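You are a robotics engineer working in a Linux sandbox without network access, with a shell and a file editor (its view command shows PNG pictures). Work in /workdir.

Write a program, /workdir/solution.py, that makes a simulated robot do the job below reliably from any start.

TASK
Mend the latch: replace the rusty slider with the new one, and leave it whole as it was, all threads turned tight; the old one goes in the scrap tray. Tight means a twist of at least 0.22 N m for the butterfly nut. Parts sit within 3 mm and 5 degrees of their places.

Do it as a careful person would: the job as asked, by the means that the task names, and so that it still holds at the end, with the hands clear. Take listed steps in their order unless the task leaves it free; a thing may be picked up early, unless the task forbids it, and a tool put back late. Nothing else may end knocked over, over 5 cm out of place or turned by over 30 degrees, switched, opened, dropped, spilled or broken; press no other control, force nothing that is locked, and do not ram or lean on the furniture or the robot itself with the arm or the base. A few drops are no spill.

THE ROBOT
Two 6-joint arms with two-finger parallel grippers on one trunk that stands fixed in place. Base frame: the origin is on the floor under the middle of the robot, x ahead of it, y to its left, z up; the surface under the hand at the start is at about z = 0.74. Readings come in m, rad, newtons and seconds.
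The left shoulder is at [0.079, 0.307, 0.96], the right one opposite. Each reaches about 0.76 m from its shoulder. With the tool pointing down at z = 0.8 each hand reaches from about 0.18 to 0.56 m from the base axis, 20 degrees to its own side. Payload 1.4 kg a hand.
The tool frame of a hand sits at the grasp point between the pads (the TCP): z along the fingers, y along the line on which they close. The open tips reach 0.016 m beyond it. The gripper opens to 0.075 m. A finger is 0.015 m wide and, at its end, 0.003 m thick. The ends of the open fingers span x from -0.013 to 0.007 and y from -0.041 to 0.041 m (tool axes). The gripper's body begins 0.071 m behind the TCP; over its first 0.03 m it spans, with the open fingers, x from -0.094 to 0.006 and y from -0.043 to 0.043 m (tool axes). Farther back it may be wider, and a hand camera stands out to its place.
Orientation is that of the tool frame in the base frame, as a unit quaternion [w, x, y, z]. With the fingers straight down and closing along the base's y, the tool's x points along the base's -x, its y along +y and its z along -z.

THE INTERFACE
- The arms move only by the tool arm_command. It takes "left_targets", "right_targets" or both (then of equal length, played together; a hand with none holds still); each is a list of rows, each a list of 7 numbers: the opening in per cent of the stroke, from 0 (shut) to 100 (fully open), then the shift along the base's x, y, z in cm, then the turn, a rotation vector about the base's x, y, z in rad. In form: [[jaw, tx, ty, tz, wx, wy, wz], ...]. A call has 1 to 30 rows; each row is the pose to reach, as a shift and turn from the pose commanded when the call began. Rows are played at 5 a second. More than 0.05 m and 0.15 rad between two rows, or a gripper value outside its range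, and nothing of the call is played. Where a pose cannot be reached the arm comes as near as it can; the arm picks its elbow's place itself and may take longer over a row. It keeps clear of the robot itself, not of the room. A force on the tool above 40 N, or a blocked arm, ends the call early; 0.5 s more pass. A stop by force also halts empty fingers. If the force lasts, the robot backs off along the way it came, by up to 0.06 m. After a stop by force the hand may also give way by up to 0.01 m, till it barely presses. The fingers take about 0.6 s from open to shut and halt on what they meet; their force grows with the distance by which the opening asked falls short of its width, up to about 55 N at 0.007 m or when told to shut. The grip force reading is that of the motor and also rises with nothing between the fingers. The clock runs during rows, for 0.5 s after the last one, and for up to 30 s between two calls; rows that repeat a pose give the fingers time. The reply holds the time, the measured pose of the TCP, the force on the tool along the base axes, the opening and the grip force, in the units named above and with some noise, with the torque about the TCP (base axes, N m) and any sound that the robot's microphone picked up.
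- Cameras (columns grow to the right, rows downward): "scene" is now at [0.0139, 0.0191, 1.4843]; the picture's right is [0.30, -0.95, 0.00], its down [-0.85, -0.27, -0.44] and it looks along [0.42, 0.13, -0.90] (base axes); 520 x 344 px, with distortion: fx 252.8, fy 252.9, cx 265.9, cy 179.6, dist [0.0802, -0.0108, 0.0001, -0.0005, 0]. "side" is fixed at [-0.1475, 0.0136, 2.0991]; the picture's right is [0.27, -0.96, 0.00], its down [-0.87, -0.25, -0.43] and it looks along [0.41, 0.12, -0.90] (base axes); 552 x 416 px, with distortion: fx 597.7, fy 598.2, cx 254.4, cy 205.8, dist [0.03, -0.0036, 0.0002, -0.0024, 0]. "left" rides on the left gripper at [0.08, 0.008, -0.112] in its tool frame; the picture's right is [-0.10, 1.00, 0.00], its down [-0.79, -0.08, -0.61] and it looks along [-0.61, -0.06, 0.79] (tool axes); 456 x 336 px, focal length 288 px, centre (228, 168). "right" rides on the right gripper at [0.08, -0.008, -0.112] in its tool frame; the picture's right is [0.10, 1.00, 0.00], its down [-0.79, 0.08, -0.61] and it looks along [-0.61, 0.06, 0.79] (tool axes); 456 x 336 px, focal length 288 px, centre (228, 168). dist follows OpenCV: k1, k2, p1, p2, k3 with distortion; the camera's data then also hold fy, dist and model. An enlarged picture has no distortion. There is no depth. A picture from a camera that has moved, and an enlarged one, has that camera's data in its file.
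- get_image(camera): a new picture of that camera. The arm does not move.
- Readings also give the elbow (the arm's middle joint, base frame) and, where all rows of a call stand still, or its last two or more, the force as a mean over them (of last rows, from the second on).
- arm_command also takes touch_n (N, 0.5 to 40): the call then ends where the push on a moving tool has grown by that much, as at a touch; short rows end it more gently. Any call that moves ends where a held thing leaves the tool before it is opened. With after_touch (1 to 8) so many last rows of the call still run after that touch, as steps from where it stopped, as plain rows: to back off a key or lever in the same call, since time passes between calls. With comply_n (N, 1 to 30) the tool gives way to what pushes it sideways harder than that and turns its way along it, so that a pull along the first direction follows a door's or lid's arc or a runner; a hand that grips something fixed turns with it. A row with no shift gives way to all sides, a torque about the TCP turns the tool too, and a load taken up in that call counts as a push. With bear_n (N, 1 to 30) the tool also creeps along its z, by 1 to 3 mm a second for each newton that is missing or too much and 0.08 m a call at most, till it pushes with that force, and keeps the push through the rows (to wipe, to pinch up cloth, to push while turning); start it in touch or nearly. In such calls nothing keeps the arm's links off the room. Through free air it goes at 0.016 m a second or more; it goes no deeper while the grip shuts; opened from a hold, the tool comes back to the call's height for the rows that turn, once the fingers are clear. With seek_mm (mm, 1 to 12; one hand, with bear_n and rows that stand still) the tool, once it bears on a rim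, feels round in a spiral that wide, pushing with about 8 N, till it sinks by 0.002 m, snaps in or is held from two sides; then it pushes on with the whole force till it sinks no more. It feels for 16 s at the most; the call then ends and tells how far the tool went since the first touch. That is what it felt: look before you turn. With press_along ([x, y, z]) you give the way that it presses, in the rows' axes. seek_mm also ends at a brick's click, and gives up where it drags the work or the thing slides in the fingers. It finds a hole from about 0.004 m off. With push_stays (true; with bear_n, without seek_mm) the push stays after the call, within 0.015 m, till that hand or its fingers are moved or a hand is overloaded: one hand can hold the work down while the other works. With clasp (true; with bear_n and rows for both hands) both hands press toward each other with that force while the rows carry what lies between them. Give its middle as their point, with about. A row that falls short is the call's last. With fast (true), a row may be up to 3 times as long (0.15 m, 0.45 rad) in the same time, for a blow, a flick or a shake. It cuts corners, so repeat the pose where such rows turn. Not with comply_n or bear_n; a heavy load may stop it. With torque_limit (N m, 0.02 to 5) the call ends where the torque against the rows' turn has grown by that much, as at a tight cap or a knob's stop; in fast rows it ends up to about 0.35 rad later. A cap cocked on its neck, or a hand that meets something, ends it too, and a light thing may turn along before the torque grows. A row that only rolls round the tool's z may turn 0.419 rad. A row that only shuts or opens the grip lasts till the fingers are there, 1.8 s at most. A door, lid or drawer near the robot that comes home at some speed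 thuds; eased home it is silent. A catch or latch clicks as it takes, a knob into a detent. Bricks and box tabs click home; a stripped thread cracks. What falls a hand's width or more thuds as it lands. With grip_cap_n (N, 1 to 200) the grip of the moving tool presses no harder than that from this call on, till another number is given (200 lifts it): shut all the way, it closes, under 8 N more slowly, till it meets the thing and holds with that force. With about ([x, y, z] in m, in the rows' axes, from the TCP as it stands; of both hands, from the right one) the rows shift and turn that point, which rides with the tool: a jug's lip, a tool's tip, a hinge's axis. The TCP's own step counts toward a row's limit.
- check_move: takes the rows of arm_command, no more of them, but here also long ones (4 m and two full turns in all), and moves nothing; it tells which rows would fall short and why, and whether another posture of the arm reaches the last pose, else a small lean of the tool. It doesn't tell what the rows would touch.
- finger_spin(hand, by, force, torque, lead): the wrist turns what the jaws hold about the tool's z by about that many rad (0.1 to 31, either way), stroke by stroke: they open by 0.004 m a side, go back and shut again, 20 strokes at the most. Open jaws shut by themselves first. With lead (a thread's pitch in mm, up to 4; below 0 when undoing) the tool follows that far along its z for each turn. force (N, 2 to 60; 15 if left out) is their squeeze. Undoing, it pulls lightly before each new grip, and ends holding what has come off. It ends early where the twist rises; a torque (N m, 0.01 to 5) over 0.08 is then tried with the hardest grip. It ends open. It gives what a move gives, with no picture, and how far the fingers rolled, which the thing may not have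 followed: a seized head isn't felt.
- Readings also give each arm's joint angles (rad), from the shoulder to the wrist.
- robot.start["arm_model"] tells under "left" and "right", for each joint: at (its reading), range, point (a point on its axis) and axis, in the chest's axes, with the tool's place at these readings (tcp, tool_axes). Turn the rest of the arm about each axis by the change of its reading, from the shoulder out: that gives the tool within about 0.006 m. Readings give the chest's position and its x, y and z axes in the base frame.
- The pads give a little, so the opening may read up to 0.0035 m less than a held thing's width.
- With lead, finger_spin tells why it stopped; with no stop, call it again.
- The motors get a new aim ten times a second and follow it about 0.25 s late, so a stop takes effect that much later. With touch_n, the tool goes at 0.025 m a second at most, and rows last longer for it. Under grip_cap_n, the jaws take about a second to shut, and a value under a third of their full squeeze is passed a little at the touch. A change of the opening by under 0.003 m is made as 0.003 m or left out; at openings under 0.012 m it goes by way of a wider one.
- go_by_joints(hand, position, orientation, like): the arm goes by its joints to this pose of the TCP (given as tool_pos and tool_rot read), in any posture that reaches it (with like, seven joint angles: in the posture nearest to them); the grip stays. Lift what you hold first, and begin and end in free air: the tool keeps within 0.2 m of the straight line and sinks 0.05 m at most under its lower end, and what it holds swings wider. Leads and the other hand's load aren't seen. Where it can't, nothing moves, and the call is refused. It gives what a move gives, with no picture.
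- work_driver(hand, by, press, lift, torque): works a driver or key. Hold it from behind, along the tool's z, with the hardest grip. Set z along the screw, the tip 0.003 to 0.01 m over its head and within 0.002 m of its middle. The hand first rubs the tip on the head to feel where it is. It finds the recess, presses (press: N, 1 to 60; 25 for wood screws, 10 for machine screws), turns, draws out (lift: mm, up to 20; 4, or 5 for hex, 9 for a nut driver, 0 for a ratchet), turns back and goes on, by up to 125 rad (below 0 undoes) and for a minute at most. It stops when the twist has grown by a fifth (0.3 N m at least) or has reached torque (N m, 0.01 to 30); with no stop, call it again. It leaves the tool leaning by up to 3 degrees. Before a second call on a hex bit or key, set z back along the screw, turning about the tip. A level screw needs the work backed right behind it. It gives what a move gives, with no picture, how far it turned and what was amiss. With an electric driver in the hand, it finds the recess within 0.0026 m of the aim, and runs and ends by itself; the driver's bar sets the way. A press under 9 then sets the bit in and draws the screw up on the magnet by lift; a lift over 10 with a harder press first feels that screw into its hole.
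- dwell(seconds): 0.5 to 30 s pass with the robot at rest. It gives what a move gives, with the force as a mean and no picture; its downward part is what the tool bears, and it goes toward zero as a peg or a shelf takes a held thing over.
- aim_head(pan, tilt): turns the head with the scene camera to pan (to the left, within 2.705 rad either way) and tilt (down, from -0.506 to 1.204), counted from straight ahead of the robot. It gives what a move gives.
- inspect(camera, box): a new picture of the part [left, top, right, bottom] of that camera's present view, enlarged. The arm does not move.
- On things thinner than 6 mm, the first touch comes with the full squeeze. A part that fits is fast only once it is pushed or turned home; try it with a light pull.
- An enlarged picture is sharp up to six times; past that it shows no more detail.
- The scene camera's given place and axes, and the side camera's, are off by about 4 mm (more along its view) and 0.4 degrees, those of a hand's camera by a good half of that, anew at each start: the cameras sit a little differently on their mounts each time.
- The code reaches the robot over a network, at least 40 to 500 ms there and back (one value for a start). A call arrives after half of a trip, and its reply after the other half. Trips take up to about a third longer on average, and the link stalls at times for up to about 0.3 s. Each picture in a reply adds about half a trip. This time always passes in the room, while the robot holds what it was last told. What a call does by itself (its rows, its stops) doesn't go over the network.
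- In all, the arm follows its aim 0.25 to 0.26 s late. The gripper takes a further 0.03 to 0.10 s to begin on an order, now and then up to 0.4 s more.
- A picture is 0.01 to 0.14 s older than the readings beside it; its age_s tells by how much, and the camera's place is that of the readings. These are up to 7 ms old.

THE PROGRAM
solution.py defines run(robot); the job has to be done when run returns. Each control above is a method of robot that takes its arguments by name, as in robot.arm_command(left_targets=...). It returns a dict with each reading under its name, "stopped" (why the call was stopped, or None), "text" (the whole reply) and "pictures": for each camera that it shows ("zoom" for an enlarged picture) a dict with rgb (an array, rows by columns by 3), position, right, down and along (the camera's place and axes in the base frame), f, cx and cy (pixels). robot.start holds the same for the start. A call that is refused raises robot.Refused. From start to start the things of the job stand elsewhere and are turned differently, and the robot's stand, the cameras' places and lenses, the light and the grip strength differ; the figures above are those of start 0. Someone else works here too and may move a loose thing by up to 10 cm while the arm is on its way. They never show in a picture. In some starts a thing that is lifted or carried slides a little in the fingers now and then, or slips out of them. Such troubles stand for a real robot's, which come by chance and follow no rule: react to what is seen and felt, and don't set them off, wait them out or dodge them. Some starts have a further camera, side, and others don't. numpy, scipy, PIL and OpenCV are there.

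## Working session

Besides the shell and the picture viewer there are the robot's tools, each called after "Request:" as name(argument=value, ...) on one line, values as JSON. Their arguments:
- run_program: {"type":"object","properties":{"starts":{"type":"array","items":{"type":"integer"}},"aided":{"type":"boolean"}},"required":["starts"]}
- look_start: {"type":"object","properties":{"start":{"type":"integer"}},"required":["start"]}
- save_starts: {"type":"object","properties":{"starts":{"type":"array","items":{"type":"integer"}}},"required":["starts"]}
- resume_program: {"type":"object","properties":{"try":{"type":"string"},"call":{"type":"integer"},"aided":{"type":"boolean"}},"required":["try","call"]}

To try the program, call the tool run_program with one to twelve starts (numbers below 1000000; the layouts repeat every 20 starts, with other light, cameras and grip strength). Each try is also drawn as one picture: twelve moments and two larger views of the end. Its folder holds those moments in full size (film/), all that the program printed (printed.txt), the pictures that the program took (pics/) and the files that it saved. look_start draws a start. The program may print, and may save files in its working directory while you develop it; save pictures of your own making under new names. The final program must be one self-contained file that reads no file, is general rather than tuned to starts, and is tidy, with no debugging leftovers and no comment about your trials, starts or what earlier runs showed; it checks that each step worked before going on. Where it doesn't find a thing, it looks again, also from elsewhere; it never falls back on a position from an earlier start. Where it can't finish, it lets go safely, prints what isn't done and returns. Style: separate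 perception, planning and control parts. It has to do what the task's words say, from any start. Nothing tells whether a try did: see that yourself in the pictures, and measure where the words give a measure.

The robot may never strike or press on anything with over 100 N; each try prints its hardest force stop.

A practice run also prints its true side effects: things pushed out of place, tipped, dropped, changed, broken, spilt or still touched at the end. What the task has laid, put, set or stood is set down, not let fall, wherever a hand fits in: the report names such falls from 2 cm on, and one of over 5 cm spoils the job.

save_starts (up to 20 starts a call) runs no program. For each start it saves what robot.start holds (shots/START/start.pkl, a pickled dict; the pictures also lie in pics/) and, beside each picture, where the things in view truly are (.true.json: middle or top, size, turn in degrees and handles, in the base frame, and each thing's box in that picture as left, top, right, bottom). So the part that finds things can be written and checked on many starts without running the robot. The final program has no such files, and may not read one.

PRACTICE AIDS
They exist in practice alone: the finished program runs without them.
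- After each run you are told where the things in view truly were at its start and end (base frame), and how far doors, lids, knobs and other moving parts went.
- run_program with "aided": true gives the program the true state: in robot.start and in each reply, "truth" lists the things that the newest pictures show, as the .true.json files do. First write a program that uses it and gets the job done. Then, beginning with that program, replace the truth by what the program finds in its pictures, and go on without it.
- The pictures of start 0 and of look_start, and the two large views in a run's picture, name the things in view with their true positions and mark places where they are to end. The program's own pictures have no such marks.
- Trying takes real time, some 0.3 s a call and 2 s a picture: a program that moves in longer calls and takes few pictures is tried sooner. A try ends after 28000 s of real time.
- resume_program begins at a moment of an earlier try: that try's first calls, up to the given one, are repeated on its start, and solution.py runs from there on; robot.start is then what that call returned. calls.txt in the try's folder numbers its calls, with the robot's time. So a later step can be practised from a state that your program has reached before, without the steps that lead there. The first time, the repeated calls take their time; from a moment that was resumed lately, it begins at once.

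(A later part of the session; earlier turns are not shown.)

```bash
cd /workdir; cat src/a_geometry.py
```

```text
import itertools
from collections import Counter, namedtuple

import cv2
import numpy as np
from scipy.spatial import ConvexHull
from scipy.spatial.transform import Rotation

MM = 0.001
DEG = np.pi / 180
UP = np.array([0.0, 0.0, 1.0])
TABLE = 0.74


class Trouble(Exception):
    """A step did not work."""


# ======================================================================================
# Geometry: poses are 4 x 4 matrices, in metres
# ======================================================================================

def pose(position=(0, 0, 0), turn=(0, 0, 0)):
    """Pose from a position and a rotation vector or matrix."""
    T = np.eye(4)
    turn = np.asarray(turn, float)
    T[:3, :3] = turn if turn.ndim == 2 else cv2.Rodrigues(turn)[0]
    T[:3, 3] = position
    return T


def frame(position, axes):
    """Pose from a position and three roughly square axes."""
    return pose(position, Rotation.from_matrix(np.array(axes, float).T).as_matrix())


def shift(x=0.0, y=0.0, z=0.0):
    return pose((x, y, z))


def roll(angle):
    return pose(turn=(angle, 0, 0))


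def pitch(angle):
    return pose(turn=(0, angle, 0))


def spin(angle):
    return pose(turn=(0, 0, angle))


def inv(T):
    return pose(-T[:3, :3].T @ T[:3, 3], T[:3, :3].T)


def apply(T, points):
    return np.asarray(points, float) @ T[:3, :3].T + T[:3, 3]


def rotvec(T):
    return Rotation.from_matrix(T[:3, :3]).as_rotvec()


def yaw_of(T):
    """The turn about the vertical that is left when a pose is set upright by the shortest way."""
    return np.arctan2(T[1, 0] - T[0, 1], T[0, 0] + T[1, 1])


def tilt_of(T):
    return np.arccos(np.clip(T[..., 2, 2], -1, 1))


def wrap(angle, period=2 * np.pi):
    return (angle + period / 2) % period - period / 2


def norm(v):
    return float(np.linalg.norm(v))


def unit(v):
    return v / np.maximum(np.linalg.norm(v, axis=-1, keepdims=True), 1e-12)


def gap(A, B):
    """The shift and the turn (6 numbers, outer axes) that take pose A to pose B."""
    return np.r_[B[:3, 3] - A[:3, 3], rotvec(B[:3, :3] @ A[:3, :3].T)]


def nudged(T, step):
    """Pose T shifted and turned about its own origin by step (6 numbers, outer axes)."""
    return pose(T[:3, 3] + step[:3], pose(turn=step[3:])[:3, :3] @ T[:3, :3])
```

```bash
cd /workdir; cat src/d_fit.py src/e_scene.py src/f_handcam.py
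```

```text
# ======================================================================================
# Perception 2: pictures, and fitting shapes to the edges in them
# ======================================================================================

class View:
    """A picture with its pinhole camera. eye is the camera's pose as the robot reads it."""

    BINS = 12

    def __init__(self, picture):
        self.f, self.cx, self.cy = picture["f"], picture["cx"] - 0.5, picture["cy"] - 0.5
        self.rgb = np.ascontiguousarray(picture["rgb"], np.uint8)
        self.dist = np.array(picture.get("dist", np.zeros(5)), float)
        self.lens = np.array([[self.f, 0, self.cx], [0, picture.get("fy", self.f), self.cy], [0, 0, 1]])
        if self.dist.any():
            ideal = np.array([[self.f, 0, self.cx], [0, self.f, self.cy], [0, 0, 1]])
            self.rgb = cv2.undistort(self.rgb, self.lens, self.dist, None, ideal)
        self.height, self.width = self.rgb.shape[:2]
        axes = np.c_[picture["right"], picture["down"], picture["along"]]
        self.eye = pose(picture["position"], Rotation.from_matrix(axes).as_matrix())
        self.blind = np.zeros((self.height, self.width), bool)
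        self.changed = ~self.blind  # where a part may have come to lie
        r, g, b = cv2.split(cv2.GaussianBlur(self.rgb.astype(np.float32), (0, 0), 0.7))
        self.colour = cv2.merge([(r + g + b) / 3, 1.3 * (r - g), 0.8 * (g - b)])
        self.hue = cv2.GaussianBlur(np.dstack([np.log((r + 4) / (g + 4)), 0.7 * np.log((g + 4) / (b + 4))]), (0, 0), 0.7)
        level = cv2.GaussianBlur((r + g + b) / 3, (0, 0), 2.0)[..., None] + 25
        self.du = cv2.Sobel(self.colour, cv2.CV_32F, 1, 0, scale=1 / 8) / level
        self.dv = cv2.Sobel(self.colour, cv2.CV_32F, 0, 1, scale=1 / 8) / level
        self._closeness = {}

    def pixels(self, points):
        """Pixels of points given in the camera's frame."""
        return points[..., :2] / np.maximum(points[..., 2:], 1e-3) * self.f + (self.cx, self.cy)

    def rays(self, pixels):
        flat = (np.asarray(pixels, float) - (self.cx, self.cy)) / self.f
        return np.concatenate([flat, np.ones_like(flat[..., :1])], axis=-1)

    def shows(self, pixels, border=2):
        u, v = np.rint(pixels).astype(int).T
        inside = (u >= border) & (u < self.width - border) & (v >= border) & (v < self.height - border)
        return inside & ~self.blind[v.clip(0, self.height - 1), u.clip(0, self.width - 1)]

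    def box(self, middle, half):
        """A part of the picture, of the picture's shape, that reaches at least half pixels from middle each way."""
        size = np.array([self.width, self.height])
        half = size * np.clip(np.max(half / size), 1 / 12, 1 / 2)
        middle = np.clip(middle, half, size - half)
        return np.rint(np.r_[middle - half, middle + half]).astype(int).tolist()

    def silhouette(self, parts, margin=3):
        """The pixels on or near any of the (shape, pose in the camera)."""
        mask = np.zeros((self.height, self.width), np.uint8)
        for shape, T in parts:
            for corners in shape.corners:
                pixels = self.pixels(apply(T, corners)).clip(-9999, 9999)
                cv2.fillConvexPoly(mask, cv2.convexHull(np.rint(pixels).astype(np.int32)), 1)
        return cv2.dilate(mask, np.ones((2 * margin + 1,) * 2)) > 0

    def coloured(self, name):
        """A map that is 1 where the picture has a part's colour."""
        low, high = np.transpose(COLOURS[name])
        return (self.changed & (cv2.inRange(self.hue, low, high) > 0)).astype(np.float32)

    @staticmethod
    def clearness(contrast):
        return contrast ** 2 / (contrast ** 2 + 0.025 ** 2)

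    def edges_across(self, pixels, normals, reach):
        """Offsets and clearness (0 to 1) of the edges met along each normal, within reach."""
        steps = np.arange(-reach - 0.5, reach + 0.75, 0.5)
        at = (pixels[:, None] + steps[:, None] * normals[:, None]).astype(np.float32)
        du, dv = (cv2.remap(d, at[..., 0], at[..., 1], cv2.INTER_CUBIC) for d in (self.du, self.dv))
        nu, nv = normals[:, 0, None, None], normals[:, 1, None, None]
        across = np.linalg.norm(du * nu + dv * nv, axis=2)
        along = np.linalg.norm(dv * nu - du * nv, axis=2)
        before, here, after = across[:, :-2], across[:, 1:-1], across[:, 2:]
        peak = (here > before) & (here >= after)
        offsets = steps[1:-1] + 0.25 * ((after - before) / np.maximum(2 * here - before - after, 1e-9)).clip(-1, 1)
        aligned = (here ** 2 / (here ** 2 + along[:, 1:-1] ** 2 + 1e-12)) ** 4
        foremost = here / (cv2.dilate(here, np.ones((1, 11))) + 1e-9)
        return offsets, peak * aligned * self.clearness(here) * np.minimum(1, 2 * foremost) ** 2

    def bins(self, normal_u, normal_v):
        return np.rint(np.arctan2(normal_v, normal_u) * (self.BINS / np.pi)).astype(int) % self.BINS

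    def closeness(self, blur):
        """For each edge direction, a map of how near a clear edge of that direction is."""
        if blur not in self._closeness:
            uu, vv, uv = ((a * b).sum(2) for a, b in ((self.du, self.du), (self.dv, self.dv), (self.du, self.dv)))
            angle = 0.5 * np.arctan2(2 * uv, uu - vv)
            contrast = np.sqrt(np.hypot(uu - vv, 2 * uv))
            du, dv = ((contrast * f(angle) * 4000).astype(np.int16) for f in (np.cos, np.sin))
            edge = (cv2.Canny(du, dv, 60, 120, L2gradient=True) > 0) & ~self.blind
            maps = []
            for k in range(self.BINS):
                mine = edge & (np.abs(wrap(angle - k * np.pi / self.BINS, np.pi)) < np.pi / self.BINS)
                away = cv2.distanceTransform((~mine).astype(np.uint8), cv2.DIST_L2, 3).clip(0, 99)
                maps.append(np.where(self.blind, 0.4, np.exp(-0.5 * (away / blur) ** 2)))
            self._closeness[blur] = np.array(maps, np.float32)
        return self._closeness[blur]


def visible_edges(view, parts, T, covers=(), spacing=2.5, border=2):
    """Edge points and directions (own frame) of a group of (shape, pose) whose pose in the camera is T.

    covers are (shape, pose in the camera) of other things that may be in the way."""
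    eye = inv(T)[:3, 3]
    points, tangents = [], []
    for shape, P in parts:
        p, t = shape.edges(apply(inv(P), eye))
        p, t = apply(P, p), t @ P[:3, :3].T
        pixels = view.pixels(apply(T, p))
        length = np.linalg.norm(view.pixels(apply(T, p + t * shape.step * MM)) - pixels, axis=1)
        keep = np.diff(np.floor(np.cumsum(np.minimum(length / spacing, 1))), prepend=0) > 0
        keep &= view.shows(pixels, border) & (apply(T, p)[:, 2] > 0.03)
        points.append(p[keep])
        tangents.append(t[keep])
    points, tangents = np.vstack(points), np.vstack(tangents)
    hidden = np.zeros(len(points), bool)
    for shape, P in parts:
        hidden |= shape.hides(apply(inv(P), eye), apply(inv(P), points))
    for shape, P in covers:
        hidden |= shape.hides(inv(P)[:3, 3], apply(inv(P) @ T, points), 1.5 * MM)
    return points[~hidden], tangents[~hidden]


def outline_in(view, T, points, tangents):
    """Camera-frame points, their pixels and the normals of their edges in the picture."""
    seen = apply(T, points)
    pixels = view.pixels(seen)
    along = unit(view.pixels(apply(T, points + 1e-4 * tangents)) - pixels)
    return seen, pixels, np.c_[-along[:, 1], along[:, 0]]


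def slid_means(maps, layers, pixels, reach):
    """The mean of the maps' values at some pixels, each in its own layer, when slid by up to reach pixels each way."""
    total = np.zeros((2 * reach + 1,) * 2, np.float32)
    for k, (u, v) in zip(layers, np.rint(pixels).astype(int) - reach):
        part = maps[k, max(v, 0):max(v + len(total), 0), max(u, 0):max(u + len(total), 0)]
        total[max(-v, 0):, max(-u, 0):][:part.shape[0], :part.shape[1]] += part - 0.25
    return total / max(len(pixels), 1) + 0.25


def edge_scores(view, pixels, normals, reach):
    """How well an outline meets the picture's edges when it is slid about."""
    return slid_means(view.closeness(2.5), view.bins(*normals.T), pixels, reach)


def colour_scores(view, name, T, reach=0):
    """How much of a part, at pose T in the camera, shows its colour when it is slid about."""
    return slid_means(view.coloured(name)[None], itertools.repeat(0), view.pixels(apply(T, HEARTS[name])), reach)


class Fit:
    """The pose of a group of shapes that best explains a picture, starting from a guess.

    eye and guess are poses in one frame. spread holds how far the guess may be off: three shifts,
    and three turns about pivot, along that frame's axes. quality is the share of the count edge points
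    that meet an edge of the picture, and weakest that share for the direction of edges that fares worst."""

    def __init__(self, view, eye, parts, guess, spread, pivot=None, covers=()):
        self.view, self.parts, self.guess = view, parts, guess
        self.to_camera = inv(eye)
        self.pivot = shift(*(guess[:3, 3] if pivot is None else pivot))
        self.spread = np.asarray(spread, float)
        self.covers = [(shape, self.to_camera @ P) for shape, P in covers]
        self.step, self.quality, self.weakest, self.count = np.zeros(6), 0.0, 0.0, 0
        self._solve()

    @property
    def pose(self):
        return self._moved(self.step)

    def _moved(self, step):
        return nudged(self.pivot, step) @ inv(self.pivot) @ self.guess

    def _edges(self, step, spacing=2.5):
        return visible_edges(self.view, self.parts, self.to_camera @ self._moved(step), self.covers, spacing)

    def _outline(self, step, edges):
        """Pixels and normals of the edges, and how fast they move along the normals with the step."""
        T = self._moved(step)
        seen, pixels, normals = outline_in(self.view, self.to_camera @ T, *edges)
        way = np.c_[normals, -(normals * seen[:, :2]).sum(1) / seen[:, 2]] * self.view.f / seen[:, 2:]
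        way = way @ self.to_camera[:3, :3]
        lever = apply(T, edges[0]) - self.pivot[:3, 3] - step[:3]
        return pixels, normals, np.c_[way, np.cross(lever, way)]

    def _starts(self):
        """The likeliest rough steps, found by sliding the outline over the picture at several turns."""
        edges = self._edges(self.step, 5.0)
        if len(edges[0]) < 8:
            return []
        pixels, normals, rates = self._outline(self.step, edges)
        firmness = np.diag(len(pixels) * 4 / self.spread ** 2)
        per_pixel = np.linalg.solve(rates.T @ rates + firmness / 20, rates.T @ normals)
        slid = np.linalg.lstsq(normals, rates, rcond=1e-3)[0]
        reach = int(np.clip(2.8 * np.linalg.norm(slid * self.spread, axis=1).max(), 5, 90))
        wander = np.linalg.inv((slid * self.spread ** 2) @ slid.T + np.eye(2))
        grid = np.stack(np.meshgrid(*[np.arange(-reach, reach + 1)] * 2), axis=-1)
        cost = 0.006 * ((grid @ wander) * grid).sum(-1)
        warp = np.sqrt(np.mean((rates - normals @ slid) ** 2, axis=0)) * self.spread
        found = []
        for turn in np.linspace(-2.5, 2.5, 2 * min(int(warp[5] / 1.4 + 0.5), 8) + 3)[1:-1]:
            step = np.r_[np.zeros(5), turn * self.spread[5]]
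            moved, turned, _ = self._outline(step, edges)
            scores = edge_scores(self.view, moved, turned, reach) - cost - 0.006 * turn ** 2
            peaks = np.argwhere(scores >= cv2.dilate(scores, np.ones((7, 7))))
            found += [(scores[v, u], step + per_pixel @ grid[v, u]) for v, u in peaks]
        found.sort(key=lambda item: -item[0])
        return [step for score, step in found[:4] if score > 0.85 * found[0][0]]

    def _refine(self, step):
        for widths in ((4, 3, 3, 2), (2, 1.5, 1.5, 1.2), (1, 1, 1)):
            edges = self._edges(step)
            if len(edges[0]) < 8:
                return step, 0.0, 0.0, 0
            for width in widths:
                pixels, normals, rates = self._outline(step, edges)
                offsets, clearness = self.view.edges_across(pixels, normals, round(2.5 * width) + 1)
                pull = clearness * np.exp(-0.5 * (offsets / width) ** 2)
                offset = offsets[np.arange(len(pull)), pull.argmax(1)]
                weight = pull.max(1) ** 2 / (pull.sum(1) + 0.05)
                normal = rates.T @ (rates * weight[:, None]) / 9 + np.diag(self.spread ** -2)
                step = step + np.linalg.solve(normal, rates.T @ (weight * offset) / 9 - step / self.spread ** 2)
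        met = np.linalg.solve(normals.T @ normals + 0.1 * np.eye(2), normals.T @ (normals * weight[:, None]))
        return step, float(weight.mean()), float(np.linalg.eigvals(met).real.min()), len(weight)

    def _solve(self):
        def merit(attempt):
            return attempt[1] - 0.002 * np.sum((attempt[0] / self.spread) ** 2)
        attempts = [self._refine(step) for step in self._starts()]
        if attempts:
            self.step, self.quality, self.weakest, self.count = max(attempts, key=merit)

    def shake(self):
        """Try again from all sides, in case the outline has caught on like edges beside the right ones."""
        for away in np.vstack([np.eye(6)[:3], -np.eye(6)[:3]]) * 2 * self.spread + self.step:
            attempt = self._refine(away)
            if attempt[1] > self.quality + 0.06:
                self.step, self.quality, self.weakest, self.count = attempt


# ======================================================================================
# Perception 3: where the things are
# ======================================================================================

class Scene:
    """The things that are not in a hand: each lies free, or sits in a carrier and moves with it."""

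    def __init__(self):
        self.places = {name: ("plate", seat) for name, seat in SEATS.items() if name != "new slider"}
        self.put("robot", shift(z=TABLE))
        self.last = {}  # the last known pose of each thing that was taken away or lost
        self.ground = None  # a mask of the chart: where the table is clear of unknown things

    def put(self, name, T, carrier=None):
        self.places[name] = (carrier, T)

    def take(self, name):
        if self.knows(name):
            self.last[name] = self.pose(name)
        self.places.pop(name, None)

    def carrier(self, name):
        return self.places.get(name, (None,))[0]

    def root(self, name):
        return self.carrier(name) or name

    def knows(self, name):
        return self.root(name) in self.places

    def pose(self, name):
        carrier, T = self.places[name]
        return self.pose(carrier) @ T if carrier else T

    def group(self, name):
        """A thing and all that sits in it, as (shape, pose in that thing's frame)."""
        return [(SHAPES[name], np.eye(4))] + [(SHAPES[part], T) for part, (carrier, T) in self.places.items()
                                              if carrier == name]

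    def others(self, *names):
        """All but the named things and what sits in them, as (shape, pose)."""
< truncated lines 288-358 >
... guesses."""
        fits = [Fit(view, eye, [(self.shape, np.eye(4))], T, spread, apply(T, self.shape.middle), covers) for T in guesses]
        return max(((min(fit.quality, 1.6 * fit.weakest), fit.pose) for fit in fits), key=lambda item: item[0], default=(0.0, None))


class Chart(View):
    """Views from one point, merged into one that looks straight down: rows run along x, columns along y."""

    GRAIN = 2 * MM
    XS, YS = np.arange(0.10, 1.20, GRAIN), np.arange(-0.60, 1.10, GRAIN)

    def __init__(self, views):
        ground = np.stack(np.meshgrid(self.XS, self.YS, TABLE, indexing="ij"), -1)[:, :, 0]
        rgb, seen = np.zeros(ground.shape, np.uint8), np.zeros(ground.shape[:2], bool)
        for view in views:
            pixels = view.pixels(apply(inv(view.eye), ground)).astype(np.float32)
            inside = view.shows(pixels.reshape(-1, 2)).reshape(seen.shape)
            rgb[inside] = cv2.remap(view.rgb, pixels, None, cv2.INTER_LINEAR)[inside]
            seen |= inside
        x, y, z = views[0].eye[:3, 3]
        super().__init__({"rgb": rgb, "f": (z - TABLE) / self.GRAIN, "position": (x, y, z),
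                          "cx": (y - self.YS[0]) / self.GRAIN + 0.5, "cy": (x - self.XS[0]) / self.GRAIN + 0.5,
                          "right": (0, 1, 0), "down": (1, 0, 0), "along": (0, 0, -1)})
        self.blind = ~seen | self.covered_by([(SHAPES["robot"], shift(z=TABLE))])
        self.bare = self._bare_table()
        self.table = cv2.fillConvexPoly(np.zeros_like(self.bare), cv2.convexHull(cv2.findNonZero(self.bare)), 1)

    def _bare_table(self):
        """The large patches that have the commonest hue of the space before the robot."""
        before = np.outer(np.abs(self.XS - 0.43) < 0.13, np.abs(self.YS - 0.2) < 0.5) & ~self.blind
        samples = self.hue[before][::41]
        self.table_hue = samples[(np.linalg.norm(samples[:, None] - samples, axis=2) < 0.05).sum(1).argmax()]
        alike = (np.linalg.norm(self.hue - self.table_hue, axis=2) < 0.11).astype(np.uint8)
        _, labels, stats, _ = cv2.connectedComponentsWithStats(cv2.medianBlur(alike, 5))
        patches = [k for k in np.unique(labels[before]) if k and stats[k, cv2.CC_STAT_AREA] > 2000]
        if not patches:
            raise Trouble("the table is not to be seen")
        return np.isin(labels, patches).astype(np.uint8)

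    @classmethod
    def depths(cls, mask):
        """How far each pixel lies inside a mask."""
        return cv2.distanceTransform(np.pad(mask, 1), cv2.DIST_L2, 5)[1:-1, 1:-1] * cls.GRAIN

    @classmethod
    def at(cls, image, x, y):
        rows, columns = np.rint((x - cls.XS[0]) / cls.GRAIN), np.rint((y - cls.YS[0]) / cls.GRAIN)
        return image[rows.astype(int).clip(0, len(cls.XS) - 1), columns.astype(int).clip(0, len(cls.YS) - 1)]

    def covered_by(self, things, margin=3):
        return self.silhouette([(shape, inv(self.eye) @ T) for shape, T in things], margin) & ~self.blind

    def ground(self, known):
        """The part of the table that is bare but for the known things."""
        return self.table & (self.bare | self.covered_by(known, 5))

    def compare(self, earlier):
        """Mark what looks different from an earlier chart, by more than a change of exposure."""
        now, then = (np.log(cv2.GaussianBlur(chart.rgb.astype(np.float32), (0, 0), 1) + 20) for chart in (self, earlier))
        self.changed = cv2.dilate(np.abs(now - then).max(2), np.ones((5, 5))) * self.table > 0.2

    def redness(self, T):
        """How much redder than the table a slider at this pose is."""
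        x, y, _ = apply(T, np.outer(np.linspace(-30, 90, 25), (MM, 0, 0))).T
        return np.median(self.at(self.hue, x, y)[:, 0]) - self.table_hue[0]

    def _scores(self, maps, parts, xs, ys, yaw):
        """How well both the lengthwise and the crosswise edges of a group are met, at each place."""
        points, tangents = visible_edges(self, parts, inv(self.eye) @ shift(xs.mean(), ys.mean(), TABLE) @ spin(yaw))
        met = ([], [])
        for i in np.linspace(0, len(points) - 1, 80).astype(int):
            x, y, z = apply(spin(yaw), points[i]) + UP * TABLE - self.eye[:3, 3]
            down, right = (xs[:, None] + x) / -z, (ys + y) / -z
            dx, dy, dz = apply(spin(yaw), tangents[i])
            if abs(dz) > 0.1:
                dx, dy = np.float32(dx + down * dz), np.float32(dy + right * dz)
            rows = np.rint(down * self.f + self.cy).astype(int).clip(0, self.height - 1)
            columns = np.rint(right * self.f + self.cx).astype(int).clip(0, self.width - 1)
            met[int(abs(tangents[i, 1]) < 0.7)].append(maps.take((self.bins(-dx, dy) * self.height + rows) * self.width + columns))
        return np.sqrt(np.mean(met[0], axis=0) * np.mean(met[1], axis=0))

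    def candidates(self, parts, known, count):
        """The poses on the table, beside the known things, at which a group's outline best meets the edges."""
        shape = parts[0][0]
        step = max(4 * MM, shape.radius / 30)
        xs, ys = np.arange(0.16, 0.86, step), np.arange(-0.46, 0.82, step)
        unknown = ~self.covered_by(known)
        maps = self.closeness(0.45 * step / self.GRAIN) * unknown
        possible = self.at(self.depths(self.table & unknown), xs[:, None], ys) > 0.5 * shape.points[:, :2].max(0).min()
        found = []
        for yaw in np.linspace(-np.pi, np.pi, 4 * int(0.57 * shape.radius / step + 4), endpoint=False):
            score = self._scores(maps, parts, xs, ys, yaw) * possible
            peaks = np.argwhere((score >= cv2.dilate(score, np.ones((9, 9)))) & (score > 0.7 * score.max()))
            found += [(score[i, j], xs[i], ys[j], yaw) for i, j in peaks]
        kept = []
        for _, x, y, yaw in sorted(found, reverse=True)[:60 * count]:
            if all(np.hypot(x - a, y - b) > 20 * MM or abs(wrap(yaw - c, np.pi)) > 15 * DEG for a, b, c in kept):
                kept.append((x, y, yaw))
        return [shift(x, y, TABLE) @ spin(yaw) for x, y, yaw in kept[:count]]


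class Lookout:
    """Finds and measures things with a camera that overlooks the table."""

    POSTS = (("scene", 0.35, 1.05), ("side", None, None), ("scene", -0.05, 1.2), ("scene", 0.7, 0.9))
    LIKELY, SURE = 0.42, 0.53  # qualities of a fit
    SPREAD = [6 * MM, 6 * MM, 6 * MM, 0.5 * DEG, 0.5 * DEG, 2 * DEG]

    def __init__(self, robot, scene):
        self.robot, self.scene = robot, scene
        self.posts = [post for post in self.POSTS if post[0] in robot.start["pictures"]]
        self.post = self.wide = self.chart = None
        self.tidy = {}  # for a post, the last chart in which nothing lay astray

    def go_to(self, post):
        camera, pan, tilt = post
        if post != self.post and pan is not None:
            self.robot.aim_head(pan=pan, tilt=tilt)
        self.post, self.wide = post, View(self.robot.get_image(camera=camera)["pictures"][camera])

    def zoom(self, point, radius):
        wide, seen = self.wide, apply(inv(self.wide.eye), point)
        middle = cv2.projectPoints(seen[None], np.zeros(3), np.zeros(3), wide.lens, wide.dist)[0].ravel()
        box = wide.box(middle, radius * wide.f / seen[2])
        return View(self.robot.inspect(camera=self.post[0], box=box)["pictures"]["zoom"])

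    def close_up(self, name, T):
        return self.zoom(apply(T, SHAPES[name].middle), SHAPES[name].radius + 10 * MM)

    def examine(self, name, guess):
        """Look closely for a thing near a guessed pose on the table, either way round: the fit's quality, and the pose."""
        if name in SLIDERS and (self.chart.redness(guess) > 0) != (name == "rusty slider"):
            return 0.0, guess
        view = self.close_up(name, guess)
        fit = max((Fit(view, view.eye, self.scene.group(name), guess @ spin(turn), self.SPREAD, covers=self.scene.others(name))
                   for turn in (0, np.pi)), key=lambda f: f.quality)
        eye, ray = view.eye[:3, 3], fit.pose[:3, 3] - view.eye[:3, 3]
        return fit.quality, shift(*(eye + ray * (TABLE - eye[2]) / ray[2])) @ spin(yaw_of(fit.pose))

    def find_on_table(self, name, least):
        scene, found = self.scene, None
        for guess in self.chart.candidates(scene.group(name), scene.others(name), 4):
            quality, T = self.examine(name, guess)
            if quality > least and (name not in SLIDERS or Space(scene.others(name)).around_thing(name, shift(z=3 * MM) @ T) > -2 * MM):
                least, found = quality, T
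                if quality > self.SURE:
                    break
        if found is not None:
            scene.put(name, found)
        return found is not None

    def find_seated(self, name, carrier, place):
        scene, T = self.scene, self.scene.pose(carrier)
        view = self.close_up(name, T @ place)
        eye = T @ inv(Fit(view, view.eye, scene.group(carrier), T, self.SPREAD, covers=scene.others(carrier)).pose) @ view.eye
        fit = scene.measure(name, carrier, place, view, eye)
        seen = fit.quality * min(1, 2.5 * colour_scores(view, name, inv(eye) @ T @ fit.pose).item()) > self.LIKELY
        if seen:
            scene.put(name, place if norm(fit.step[:3]) < 2.5 * MM else fit.pose, carrier)
        return seen

    def find_fallen(self, name, least):
        """Look for a part in any attitude, anywhere."""
        scene, search, tried, found = self.scene, Search(self.scene, name), [], None
        spread = [2 * MM] * 3 + [7 * DEG, 7 * DEG, 7 * DEG if name in PEGS else 1 * DEG]
        for guess in search.guesses(self.chart, self.chart.eye, search.attitudes(), (0.42, 0.2, TABLE + 20 * MM), 0.6):
            middle = apply(guess, search.shape.middle)
            if len(tried) < 5 and all(norm(middle - place) > 25 * MM for place in tried):
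                tried.append(middle)
                guess = search.landed(guess, self.chart.eye)
                view = self.close_up(name, guess)
                guesses = search.guesses(view, view.eye, search.attitudes(guess), apply(guess, search.shape.middle), 18 * MM)
                quality, T = search.fit(view, view.eye, [search.landed(T, view.eye) for T in guesses[:8]], spread)
                if quality > least:
                    least, found = quality, search.landed(T, view.eye)
        if found is not None:
            scene.put(name, found)
            if name == "rusty slider" and scene.knows("tray"):
                place = inv(scene.pose("tray")) @ found
                if (np.abs(apply(place, SHAPES[name].points)[:, :2]) < SHAPES["tray"].points[:, :2].max(0)).all():
                    scene.put(name, place, "tray")
        return found is not None

    def find(self, name):
        """Look for a thing where it is likeliest first. To overrule a part's known seat takes a sure sight."""
        scene = self.scene
        if name not in SLIDERS + PEGS:
            return self.find_on_table(name, self.LIKELY)
        if any(self.find_seated(name, *seat) for seat in scene.seats(name)):
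            return True
        least = self.SURE if scene.carrier(name) or self.chart.changed.all() else self.LIKELY
        return (name in SLIDERS and self.find_on_table(name, self.SURE if scene.carrier(name) else self.LIKELY)) or self.find_fallen(name, least)

    def survey(self, held):
        """Find all but the held things anew, from one post after another; returns those whose place is not known."""
        scene = self.scene
        names = [name for name in ("plate", "tray", *LEAFLETS, "holder", *SLIDERS, *PEGS) if name not in held]
        for name in names:
            if not scene.carrier(name):
                scene.take(name)
        for post in self.posts:
            self.go_to(post)
            self.chart = Chart([self.wide] + [self.zoom((x, y, TABLE), 0.2) for x in (0.58, 0.32) for y in (-0.18, 0.58, 0.2)])
            if post in self.tidy:
                self.chart.compare(self.tidy[post])
            names = [name for name in names if not self.find(name)]
            if post == self.posts[0]:
                scene.ground = self.chart.ground(scene.others())
            if not names:
                if not any(scene.astray(name) for name in scene.places):
                    self.tidy[post] = self.chart
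                break
        return [name for name in names if not scene.knows(name)]


class HandCamera:
    """Tells where a hand truly is beside a thing, and how a thing sits in its fingers."""

    def __init__(self, robot, side, read):
        self.robot, self.side = robot, side
        self.first = View(robot.start["pictures"][side])
        self.given = self.mount = inv(read) @ self.first.eye  # its pose on the hand, as told and as measured

    def view(self, points=None):
        """A new picture; with points (hand's frame), enlarged around them."""
        if points is None:
            return View(self.robot.get_image(camera=self.side)["pictures"][self.side])
        pixels = self.first.pixels(apply(inv(self.mount), points))
        box = self.first.box((pixels.min(0) + pixels.max(0)) / 2, np.ptp(pixels, axis=0) / 2 + 18)
        return View(self.robot.inspect(camera=self.side, box=box)["pictures"]["zoom"])

    def reading(self, view):
        """The hand's pose as the motors read it when the picture was taken."""
        return view.eye @ inv(self.given)

    def calibrate(self, width):
        """Measure on the fingers how the camera sits."""
        fingers = gripper_shape(width)
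        fingers.solids = []
        view = self.view(fingers.points[fingers.points[:, 2] < 26 * MM])
        fit = Fit(view, self.given, [(fingers, np.eye(4))], np.eye(4), [3 * MM] * 3 + [0.12 * DEG] * 3)
        if fit.quality > 0.5:
            self.mount = inv(fit.pose) @ self.given
        return fit.quality > 0.5

    def locate(self, view, hand, parts, place, doubt, covers):
        """The hand's true pose, from the parts of a thing at a place; None if they are not there."""
        spread = np.array([4 * MM] * 3 + [1 * DEG, 1 * DEG, 1.3 * DEG]) * doubt
        fit = Fit(view, hand @ self.mount, parts, place, spread, hand[:3, 3], covers)
        if fit.weakest < 0.45:
            fit.shake()
        sound = fit.count > 45 and fit.quality > 0.3 and fit.weakest > 0.22 and np.abs(fit.step / spread).max() < 4
        return place @ inv(fit.pose) @ hand if sound else None

    def in_fingers(self, name, hold, width):
        """The pose of a held thing in the hand's frame, near the one expected; None if it is not there."""
        view = self.view(apply(hold, SHAPES[name].points) if name in PEGS else None)
        for doubt in (1, 4):
            spread = [2 * MM * doubt, 0.7 * MM, 2 * MM * doubt, 1 * DEG, (2.5 if name in PEGS else 1) * DEG * doubt, 1 * DEG]
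            fit = Fit(view, self.mount, [(SHAPES[name], np.eye(4))], hold, spread, UP * 6 * MM, [(gripper_shape(width), np.eye(4))])
            if fit.quality > 0.33:
                return fit.pose
        return None
```

```bash
cd /workdir; cat dev/x_base.py dev/x_log.py dev/x_slip.py dev/tr.sh dev/build.py dev/ed.py; grep -n "enter_slider\|Trouble" runs/028_start117/trace.txt | head -30
```

```text
import pickle,time
np.set_printoptions(precision=1,suppress=True,linewidth=200)
def fmt(T): return f'{T[:3,3]*1000} {rotvec(T)/DEG}'
class Spy:
    def __init__(s,r): s.r=r; s.start=r.start; s.Refused=r.Refused; s.n=0; s.last=r.start; s.log=[]; s.truth={t['name']:t for t in r.start.get('truth',[])}; s.t=0
    def __getattr__(s,k):
        def f(**kw):
            s.n+=1; s.last=x=getattr(s.r,k)(**kw); s.t=x.get('time',s.t)
            ex=[l for l in x['text'].split('\n') if not l.startswith(('time','left_','right_','chest','head','left joints','right joints','taken','stops so far')) and 'times; it has' not in l]
            if ex: s.__dict__.get('say',print)('   !!',k,ex)
            for p in (x.get('pictures') or {}).values():
                s.log.append(dict(n=s.n,pic=p,kw=kw,truth=x.get('truth'))); s.truth.update({t['name']:t for t in x.get('truth') or []})
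            return x
        return f
    def save(s): pickle.dump(s.log,open('log.pkl','wb'))
TN={'plate':('latch plate',0),'holder':('lock holder',90),'new slider':('slider',0),'rusty slider':('rusty slider',0),'tray':('scrap tray',90),'first leaflet':('latch leaflet',90),'second leaflet':('radio leaflet',90),'lock':('cylinder lock',0),'pin':('stop pin',0),'cover':('latch cover',0)}
def truepose(truth,name):
    n,d=TN[name]; t=truth.get(n)
    if t: return pose((*t['centre'][:2],t['foot_top_z'][0]),(0,0,(t['yaw']+d)*DEG))


import sys,traceback
OUT=open('trace.txt','w'); JOB=[]; FIX=[]
def say(*a):
    r=JOB[0]; print(r.n,'%.0fs'%r.t,*a,file=OUT,flush=True)
def v3(v,k=1000,d=1): return '['+' '.join(f'{x*k:.{d}f}' for x in v)+']'
def g6(g): return v3(g[:3])+v3(g[3:],1/DEG)
def hook(cls,name,after=None,before=None):
    f=getattr(cls,name)
    def g(s,*a,**k):
        b=before(s,*a,**k) if before else None
        r=f(s,*a,**k)
        if after: after(s,r,b,*a,**k)
        return r
    setattr(cls,name,g)
def gname(g): return f"w{g.width*1000:.0f}/{yaw_of(g.pose)/DEG:.0f}/{rotvec(spin(-yaw_of(g.pose))@g.pose)[1]/DEG:.0f}"
def sname(shape): return next((n for n,s in SHAPES.items() if s is shape),None)
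def _fit(s,r,b,view,eye,parts,guess,spread,pivot=None,covers=()):
    who=sys._getframe(2).f_code.co_name
    if who not in('examine','<genexpr>'): say('  fit',who,sname(parts[0][0]),'q%.2f w%.2f n%d'%(s.quality,s.weakest,s.count),g6(s.step))
    JOB[0].log[-1].setdefault('fits',[]).append(dict(who=who,eye=eye,parts=[(sname(a),T) for a,T in parts],guess=guess,spread=spread,pivot=pivot,covers=[(sname(a),T) for a,T in covers],pose=s.pose,width={k:JOB[0].w.get(k) for k in('left','right')}))
hook(Fit,'__init__',_fit)
hook(Lookout,'examine',lambda s,r,b,n,g:say(' examine',n,'%.2f'%r[0],v3(r[1][:3,3],1000,0),v3(rotvec(r[1]),1/DEG,0)))
hook(Lookout,'find_seated',lambda s,r,b,n,c,p:say(' seated',n,c,r,'col%.2f'%COL[0]))
hook(Lookout,'find_fallen',lambda s,r,b,n,least:say(' fallen',n,r,fmt(s.scene.pose(n)) if r else '',tr(n)))
hook(Search,'fit',lambda s,r,b,*a:say('  searchfit',s.name,'q%.2f'%r[0],r[0] and v3(apply(r[1],s.shape.middle)),r[0] and 'tilt %.0f'%(tilt_of(r[1])/DEG)))
COL=[0]; _cs=colour_scores
def colour_scores(*a): r=_cs(*a); COL[0]=r.max(); return r
def _note(s,r,b,*a): JOB[0].w[s.side]=s.width
hook(Arm,'note',_note)
def _gl(s,r,b,*T,**k): say('   ',sys._getframe(2).f_code.co_name,'z%.0f'%((T[-1][2,3]-TABLE)*1000),'off',g6(gap(T[-1],s.pose)),'F',v3(s.force,1,0),'w%.1f'%(s.width*1000))
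hook(Arm,'glide',_gl)
def _mv(s,r,b,T,*a):
    who=sys._getframe(2).f_code.co_name
    if who=='turn_nut': say('    nut yaw %.1f'%(yaw_of(s.pose)/DEG),'off',g6(gap(T,s.pose)),'F',v3(s.force,1,0),'M %.2f'%s.torque[2],'w%.1f'%(s.width*1000))
hook(Arm,'move',_mv)
hook(Arm,'correct',lambda s,r,b,T:FIX.append(dict(n=JOB[0].n,side=s.side,read=s.read,true=T,loaded=s.burden[0],name=sys._getframe(2).f_locals.get('name'))))
def tr(*ns): return [(n,t['centre'],t['yaw'],t['tilt']) for n in ns for t in [JOB[0].truth.get(TN.get(n,[0])[0])] if t]
hook(Job,'move',lambda s,r,b,n,*a:say('MOVED',tr(n)),lambda s,n,side,g,sp:say('MOVE',n,side,gname(g),sp.carrier,v3(sp.place[:3,3],1000,0),'%.0f'%(yaw_of(sp.place)/DEG)))
hook(Hand,'travel',lambda s,r,b,T:say('  travel',s.arm.side,v3(T[:3,3],1000,0),'off',g6(gap(T,s.arm.pose)),'trim',g6(s.arm.trim)))
for _n in('fit_slider','tighten','survey','free_hands'): hook(Job,_n,None,lambda s,*a,_n=_n:say(_n.upper(),*a))
def _tr(s,*a): Exception.__init__(s,*a); say('TROUBLE',*a)
Trouble.__init__=_tr
_run=run
def run(robot):
    robot=Spy(robot); robot.w={}; JOB.append(robot); robot.say=say; t=time.time()
    try: _run(robot)
    except Exception as e: say(traceback.format_exc()); print('CRASH',repr(e)[:150],traceback.extract_tb(e.__traceback__)[-1].line[:80])
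    finally: robot.save(); pickle.dump(FIX,open('fix.pkl','wb')); print('real %.0fs'%(time.time()-t))

# experiment: the fingers open briefly during two of the lifts; the normal recovery runs
SL=dict(plan=None,lifts=Counter(),cur=None)
def _take(h,r,b,name):
    if SL['plan'] is None:
        SL['rng']=rng=np.random.default_rng(int(JOB[0].start['pictures']['scene']['rgb'].sum()))
        opts=[('lock',1),('lock',2),('pin',1),('pin',2),('rusty slider',1),('new slider',1),('new slider',2)]
        SL['plan']=[opts[i] for i in rng.permutation(7)[:2]]
    SL['lifts'][name]+=1; SL['cur']=None
    if (name,SL['lifts'][name]) in SL['plan']: SL['cur']=dict(h=h,z=h.arm.command[2,3],left=int(SL['rng'].integers(2,14)),open=0,name=name)
hook(Hand,'take',_take)
def arm_command(s,**kw):
    c=SL['cur']; (key,rows),=kw.items()
    if c and key.startswith(c['h'].arm.side) and c['h'].load:
        for r in rows:
            up=c['h'].arm.command[2,3]+r[3]/100-c['z']
            if c['left']>0: c['left']-=(up>.02) if c['name'] in SLIDERS else (1 if sys._getframe(2).f_code.co_name=='follow' else .15*(up>.025))
            elif c['open']<3:
                if not c['open']: say('SLIP',c['name'],'up %.0f'%(up*1000)); print('SLIP',c['name'],SL['lifts'][c['name']],'up %.0f'%(up*1000),'call',s.n)
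                c['open']+=1; r[0]=(c['h'].grip.width+.012)/.00075
    return Spy.__getattr__(s,'arm_command')(**kw)
Spy.arm_command=arm_command
#!/bin/bash
# tr.sh RUN from to : trace lines by call number
awk -v a=$2 -v b=$3 '$1>=a && $1<=b' /workdir/runs/$1*/trace.txt | sed 's/  */ /g; s/ [0-9]*s / /; s/-0\.0/0/g; s/\b0\.0/0/g; s/\b0\././g' | cut -c1-${4:-150}
import sys,glob
fs=sorted(glob.glob('/workdir/src/*.py'))+[f'/workdir/dev/{a}.py' for a in sys.argv[1:]]
open('/workdir/solution.py','w').write(''.join(open(f).read() for f in fs))
compile(open('/workdir/solution.py').read(),'solution.py','exec')
def sub(f,a,b):
    f=f if f[0]=='/' else '/workdir/'+f; s=open(f).read(); assert s.count(a)==1,(f,a[:50],s.count(a)); open(f,'w').write(s.replace(a,b))
def between(f,a,b,new):
    f=f if f[0]=='/' else '/workdir/'+f; s=open(f).read(); i=s.index(a); j=s.index(b,i) if b else len(s); open(f,'w').write(s[:i]+new+s[j:])
190:219 637s     enter_slider z29 off [4.8 -4.2 6.5][-1.5 -1.3 0.1] F [-1 0 1] w6.8
201:235 693s     enter_slider z28 off [3.6 -5.3 7.1][-1.9 -1.0 0.1] F [-3 2 1] w6.8
213:252 756s     enter_slider z28 off [3.4 -5.3 7.5][-1.9 -0.9 0.1] F [2 2 1] w6.8
246:287 853s     enter_slider z28 off [2.7 -4.4 6.7][-1.9 -0.8 0.3] F [0 -0 1] w6.8
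257:303 910s     enter_slider z27 off [1.8 -5.6 7.3][-2.1 -0.6 0.0] F [1 0 1] w6.8
269:320 973s     enter_slider z27 off [2.8 -6.1 6.8][-2.2 -0.8 0.1] F [0 1 1] w6.8
303:356 1070s     enter_slider z27 off [2.3 -5.3 6.7][-1.8 -0.5 0.1] F [-1 0 0] w6.8
315:373 1131s     enter_slider z26 off [1.7 -5.7 6.9][-2.3 -0.5 0.1] F [1 0 1] w6.8
327:390 1193s     enter_slider z25 off [-1.9 -4.6 6.4][-1.4 0.3 0.2] F [-3 -1 0] w6.8
```

```bash
cd /workdir; dev/tr.sh 028_start117 205 240 170; echo; for f in runs/02[78]_*/trace.txt; do echo $f $(grep -c "enter_slider z" $f) $(grep "MOVE new slider .* plate" $f | sed 's/.*MOVE new slider//' | cut -c1-22| tr '\n' ';'); grep "enter_slider z" $f | head -2 | cut -c1-120; done
```

```text
205 fit locate rusty slider q0.66 w0.64 n439 [-1.8 -.2 -4.0][.5 .5 .1]
206 settle z38 off [-1.1 -.1 -.6][-.1 .1 .2] F [0 0 -0] w25.8
207 fit locate rusty slider q0.67 w0.66 n413 [.1 -.7 -.6][.1 0 -.1]
208 centre_on z13 off [.7 .6 .5][.1 -.1 -.1] F [1 1 -0] w25.8
211 travel left [398 365 819] off [1.3 2.4 2.4][.4 -1.1 .5] trim [.9 0 .7][0 -.1 0]
212 fit in_fingers rusty slider q0.59 w0.33 n333 [-.9 0 -1.0][.2 -1.2 -.4]
213 fit locate plate q0.53 w0.38 n477 [-4.6 2.5 -.7][.4 .5 -.3]
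214 settle z44 off [.7 -.1 -.4][-.2 -.2 0] F [0 -1 -3] w6.8
215 fit in_fingers rusty slider q0.64 w0.51 n333 [-.2 .3 -.2][-.2 -.7 -.1]
216 fit locate plate q0.46 w0.43 n499 [-.4 .9 .2][.2 -.1 .6]
217 settle z41 off [-.5 -.1 -.6][-.1 .1 .1] F [0 -0 -3] w6.8
219 enter_slider z29 off [4.8 -4.2 6.5][-1.5 -1.3 .1] F [-1 0 1] w6.8
220 slide z24 off [6.7 -11.2 9.8][-3.6 -1.7 0] F [-1 -0 2] w6.8
222 slide z24 off [4.7 19.1 15.1][2.0 -1.3 -.3] F [-2 6 5] w6.8
223 slide z24 off [3.4 28.1 15.0][3.6 -1.1 -.4] F [-1 9 5] w6.8
225 slide z29 off [5.0 -11.3 7.6][-3.4 -1.4 -.1] F [0 0 1] w6.8
226 fit locate plate q0.45 w0.43 n499 [-.1 1.7 -.2][1.2 -.4 .5]
228 settle z45 off [.8 .3 -.8][.1 -.1 -.1] F [-0 -0 -3] w6.8
229 fit in_fingers rusty slider q0.61 w0.34 n328 [.1 -.3 .4][0 -.3 0]
230 fit locate plate q0.47 w0.42 n498 [-.2 -3.1 .9][-.2 .1 -.1]
231 settle z40 off [-.8 -1.0 -.2][-.2 .2 -.1] F [-5 -1 -3] w6.8
232 settle z40 off [.7 .4 .6][-.1 -.2 .2] F [-0 -0 -3] w6.8
235 enter_slider z28 off [3.6 -5.3 7.1][-1.9 -1.0 .1] F [-3 2 1] w6.8
236 slide z24 off [5.9 -11.6 10.4][-4.1 -1.5 0] F [0 0 2] w6.8
238 slide z24 off [3.9 20.0 14.3][1.8 -1.1 -.4] F [-1 8 4] w7.2
239 slide z24 off [2.8 29.0 14.3][3.6 -.9 -.5] F [-0 11 4] w7.2

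runs/027_start80/trace.txt 1 left w6/90/0 plate [2;
152 443s     enter_slider z27 off [-1.0 -4.2 1.3][-1.3 0.0 -0.3] F [-3 -1 -2] w6.7
runs/027_start82/trace.txt 1 left w6/90/-40 plate ;
147 419s     enter_slider z30 off [7.3 -1.8 5.2][-0.8 -1.9 -0.1] F [-1 0 -2] w6.7
runs/027_start84/trace.txt 1 left w6/90/-10 plate ;
139 384s     enter_slider z27 off [-0.2 -2.5 2.3][-0.9 -0.3 0.3] F [-2 -1 -2] w6.6
runs/027_start86/trace.txt 1 left w6/90/-10 plate ;
176 452s     enter_slider z28 off [0.6 -2.6 2.9][-0.9 -0.3 0.3] F [0 0 -2] w6.7
runs/027_start87/trace.txt 1 left w6/90/0 plate [2;
170 428s     enter_slider z30 off [-0.9 -2.2 4.2][-0.8 -0.0 0.1] F [1 0 -1] w6.7
runs/027_start88/trace.txt 1 left w6/90/0 plate [2;
149 403s     enter_slider z28 off [1.5 -2.4 4.3][-0.7 -0.5 -0.2] F [-2 0 -1] w6.8
runs/027_start90/trace.txt 1 left w6/90/0 plate [2;
156 441s     enter_slider z28 off [-2.3 -3.8 1.4][-1.0 0.1 0.1] F [-1 -0 -2] w6.7
runs/027_start91/trace.txt 1 left w6/90/-10 plate ;
123 332s     enter_slider z28 off [0.7 -1.5 3.4][-0.4 -0.3 0.1] F [0 2 -2] w6.6
runs/027_start93/trace.txt 1 left w6/90/0 plate [2;
145 423s     enter_slider z26 off [-0.5 -1.8 4.0][-0.6 -0.1 -0.1] F [0 0 -2] w6.6
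runs/027_start94/trace.txt 0
runs/027_start98/trace.txt 1 left w6/90/0 plate [2;
164 443s     enter_slider z29 off [-0.6 -3.2 1.6][-1.2 0.1 -0.2] F [-1 1 -2] w6.7
runs/027_start99/trace.txt 2 left w6/90/0 plate [2;
155 413s     enter_slider z29 off [3.2 -4.6 6.7][-1.8 -1.1 0.1] F [-2 -1 2] w6.7
172 469s     enter_slider z29 off [-1.3 -2.5 6.6][-1.1 0.1 -0.4] F [1 -0 1] w6.7
runs/028_start100/trace.txt 1 left w6/90/0 plate [2; left w6/90/-20 plate ;
200 580s     enter_slider z31 off [1.6 -3.9 2.6][-0.9 -0.5 -0.1] F [-1 -0 -1] w6.8
runs/028_start101/trace.txt 1 left w6/90/-10 plate ;
193 603s     enter_slider z27 off [-0.2 -4.4 3.2][-1.2 -0.4 0.0] F [-3 -1 0] w6.7
runs/028_start103/trace.txt 1 left w6/90/0 plate [2;
190 522s     enter_slider z27 off [0.4 -2.1 4.0][-0.7 -0.3 0.0] F [-2 -1 0] w6.7
runs/028_start105/trace.txt 0
runs/028_start107/trace.txt 0
runs/028_start109/trace.txt 2 left w6/90/-30 plate ; left w6/90/-30 plate ;
177 525s     enter_slider z30 off [5.6 -2.8 4.7][-1.3 -1.5 -0.0] F [0 0 -1] w6.7
192 578s     enter_slider z30 off [5.9 0.1 3.0][-0.6 -1.4 0.4] F [-0 0 -3] w6.7
runs/028_start112/trace.txt 0
runs/028_start113/trace.txt 1 left w6/90/0 plate [2;
181 538s     enter_slider z27 off [-0.8 -2.6 3.5][-0.9 0.1 -0.3] F [-1 0 0] w6.7
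runs/028_start115/trace.txt 1 left w6/90/0 plate [2; left w6/90/-10 plate ;
234 640s     enter_slider z29 off [0.8 -2.6 2.8][-0.8 -0.3 0.1] F [2 -0 -1] w6.6
runs/028_start116/trace.txt 1 left w6/90/-10 plate ;
223 642s     enter_slider z28 off [1.5 -0.9 2.3][-0.6 -0.3 0.2] F [0 -0 -2] w6.7
runs/028_start117/trace.txt 9 left w6/90/0 plate [2; left w6/90/-0 plate [; left w6/90/-0 plate [;
219 637s     enter_slider z29 off [4.8 -4.2 6.5][-1.5 -1.3 0.1] F [-1 0 1] w6.8
235 693s     enter_slider z28 off [3.6 -5.3 7.1][-1.9 -1.0 0.1] F [-3 2 1] w6.8
runs/028_start94/trace.txt 0
```

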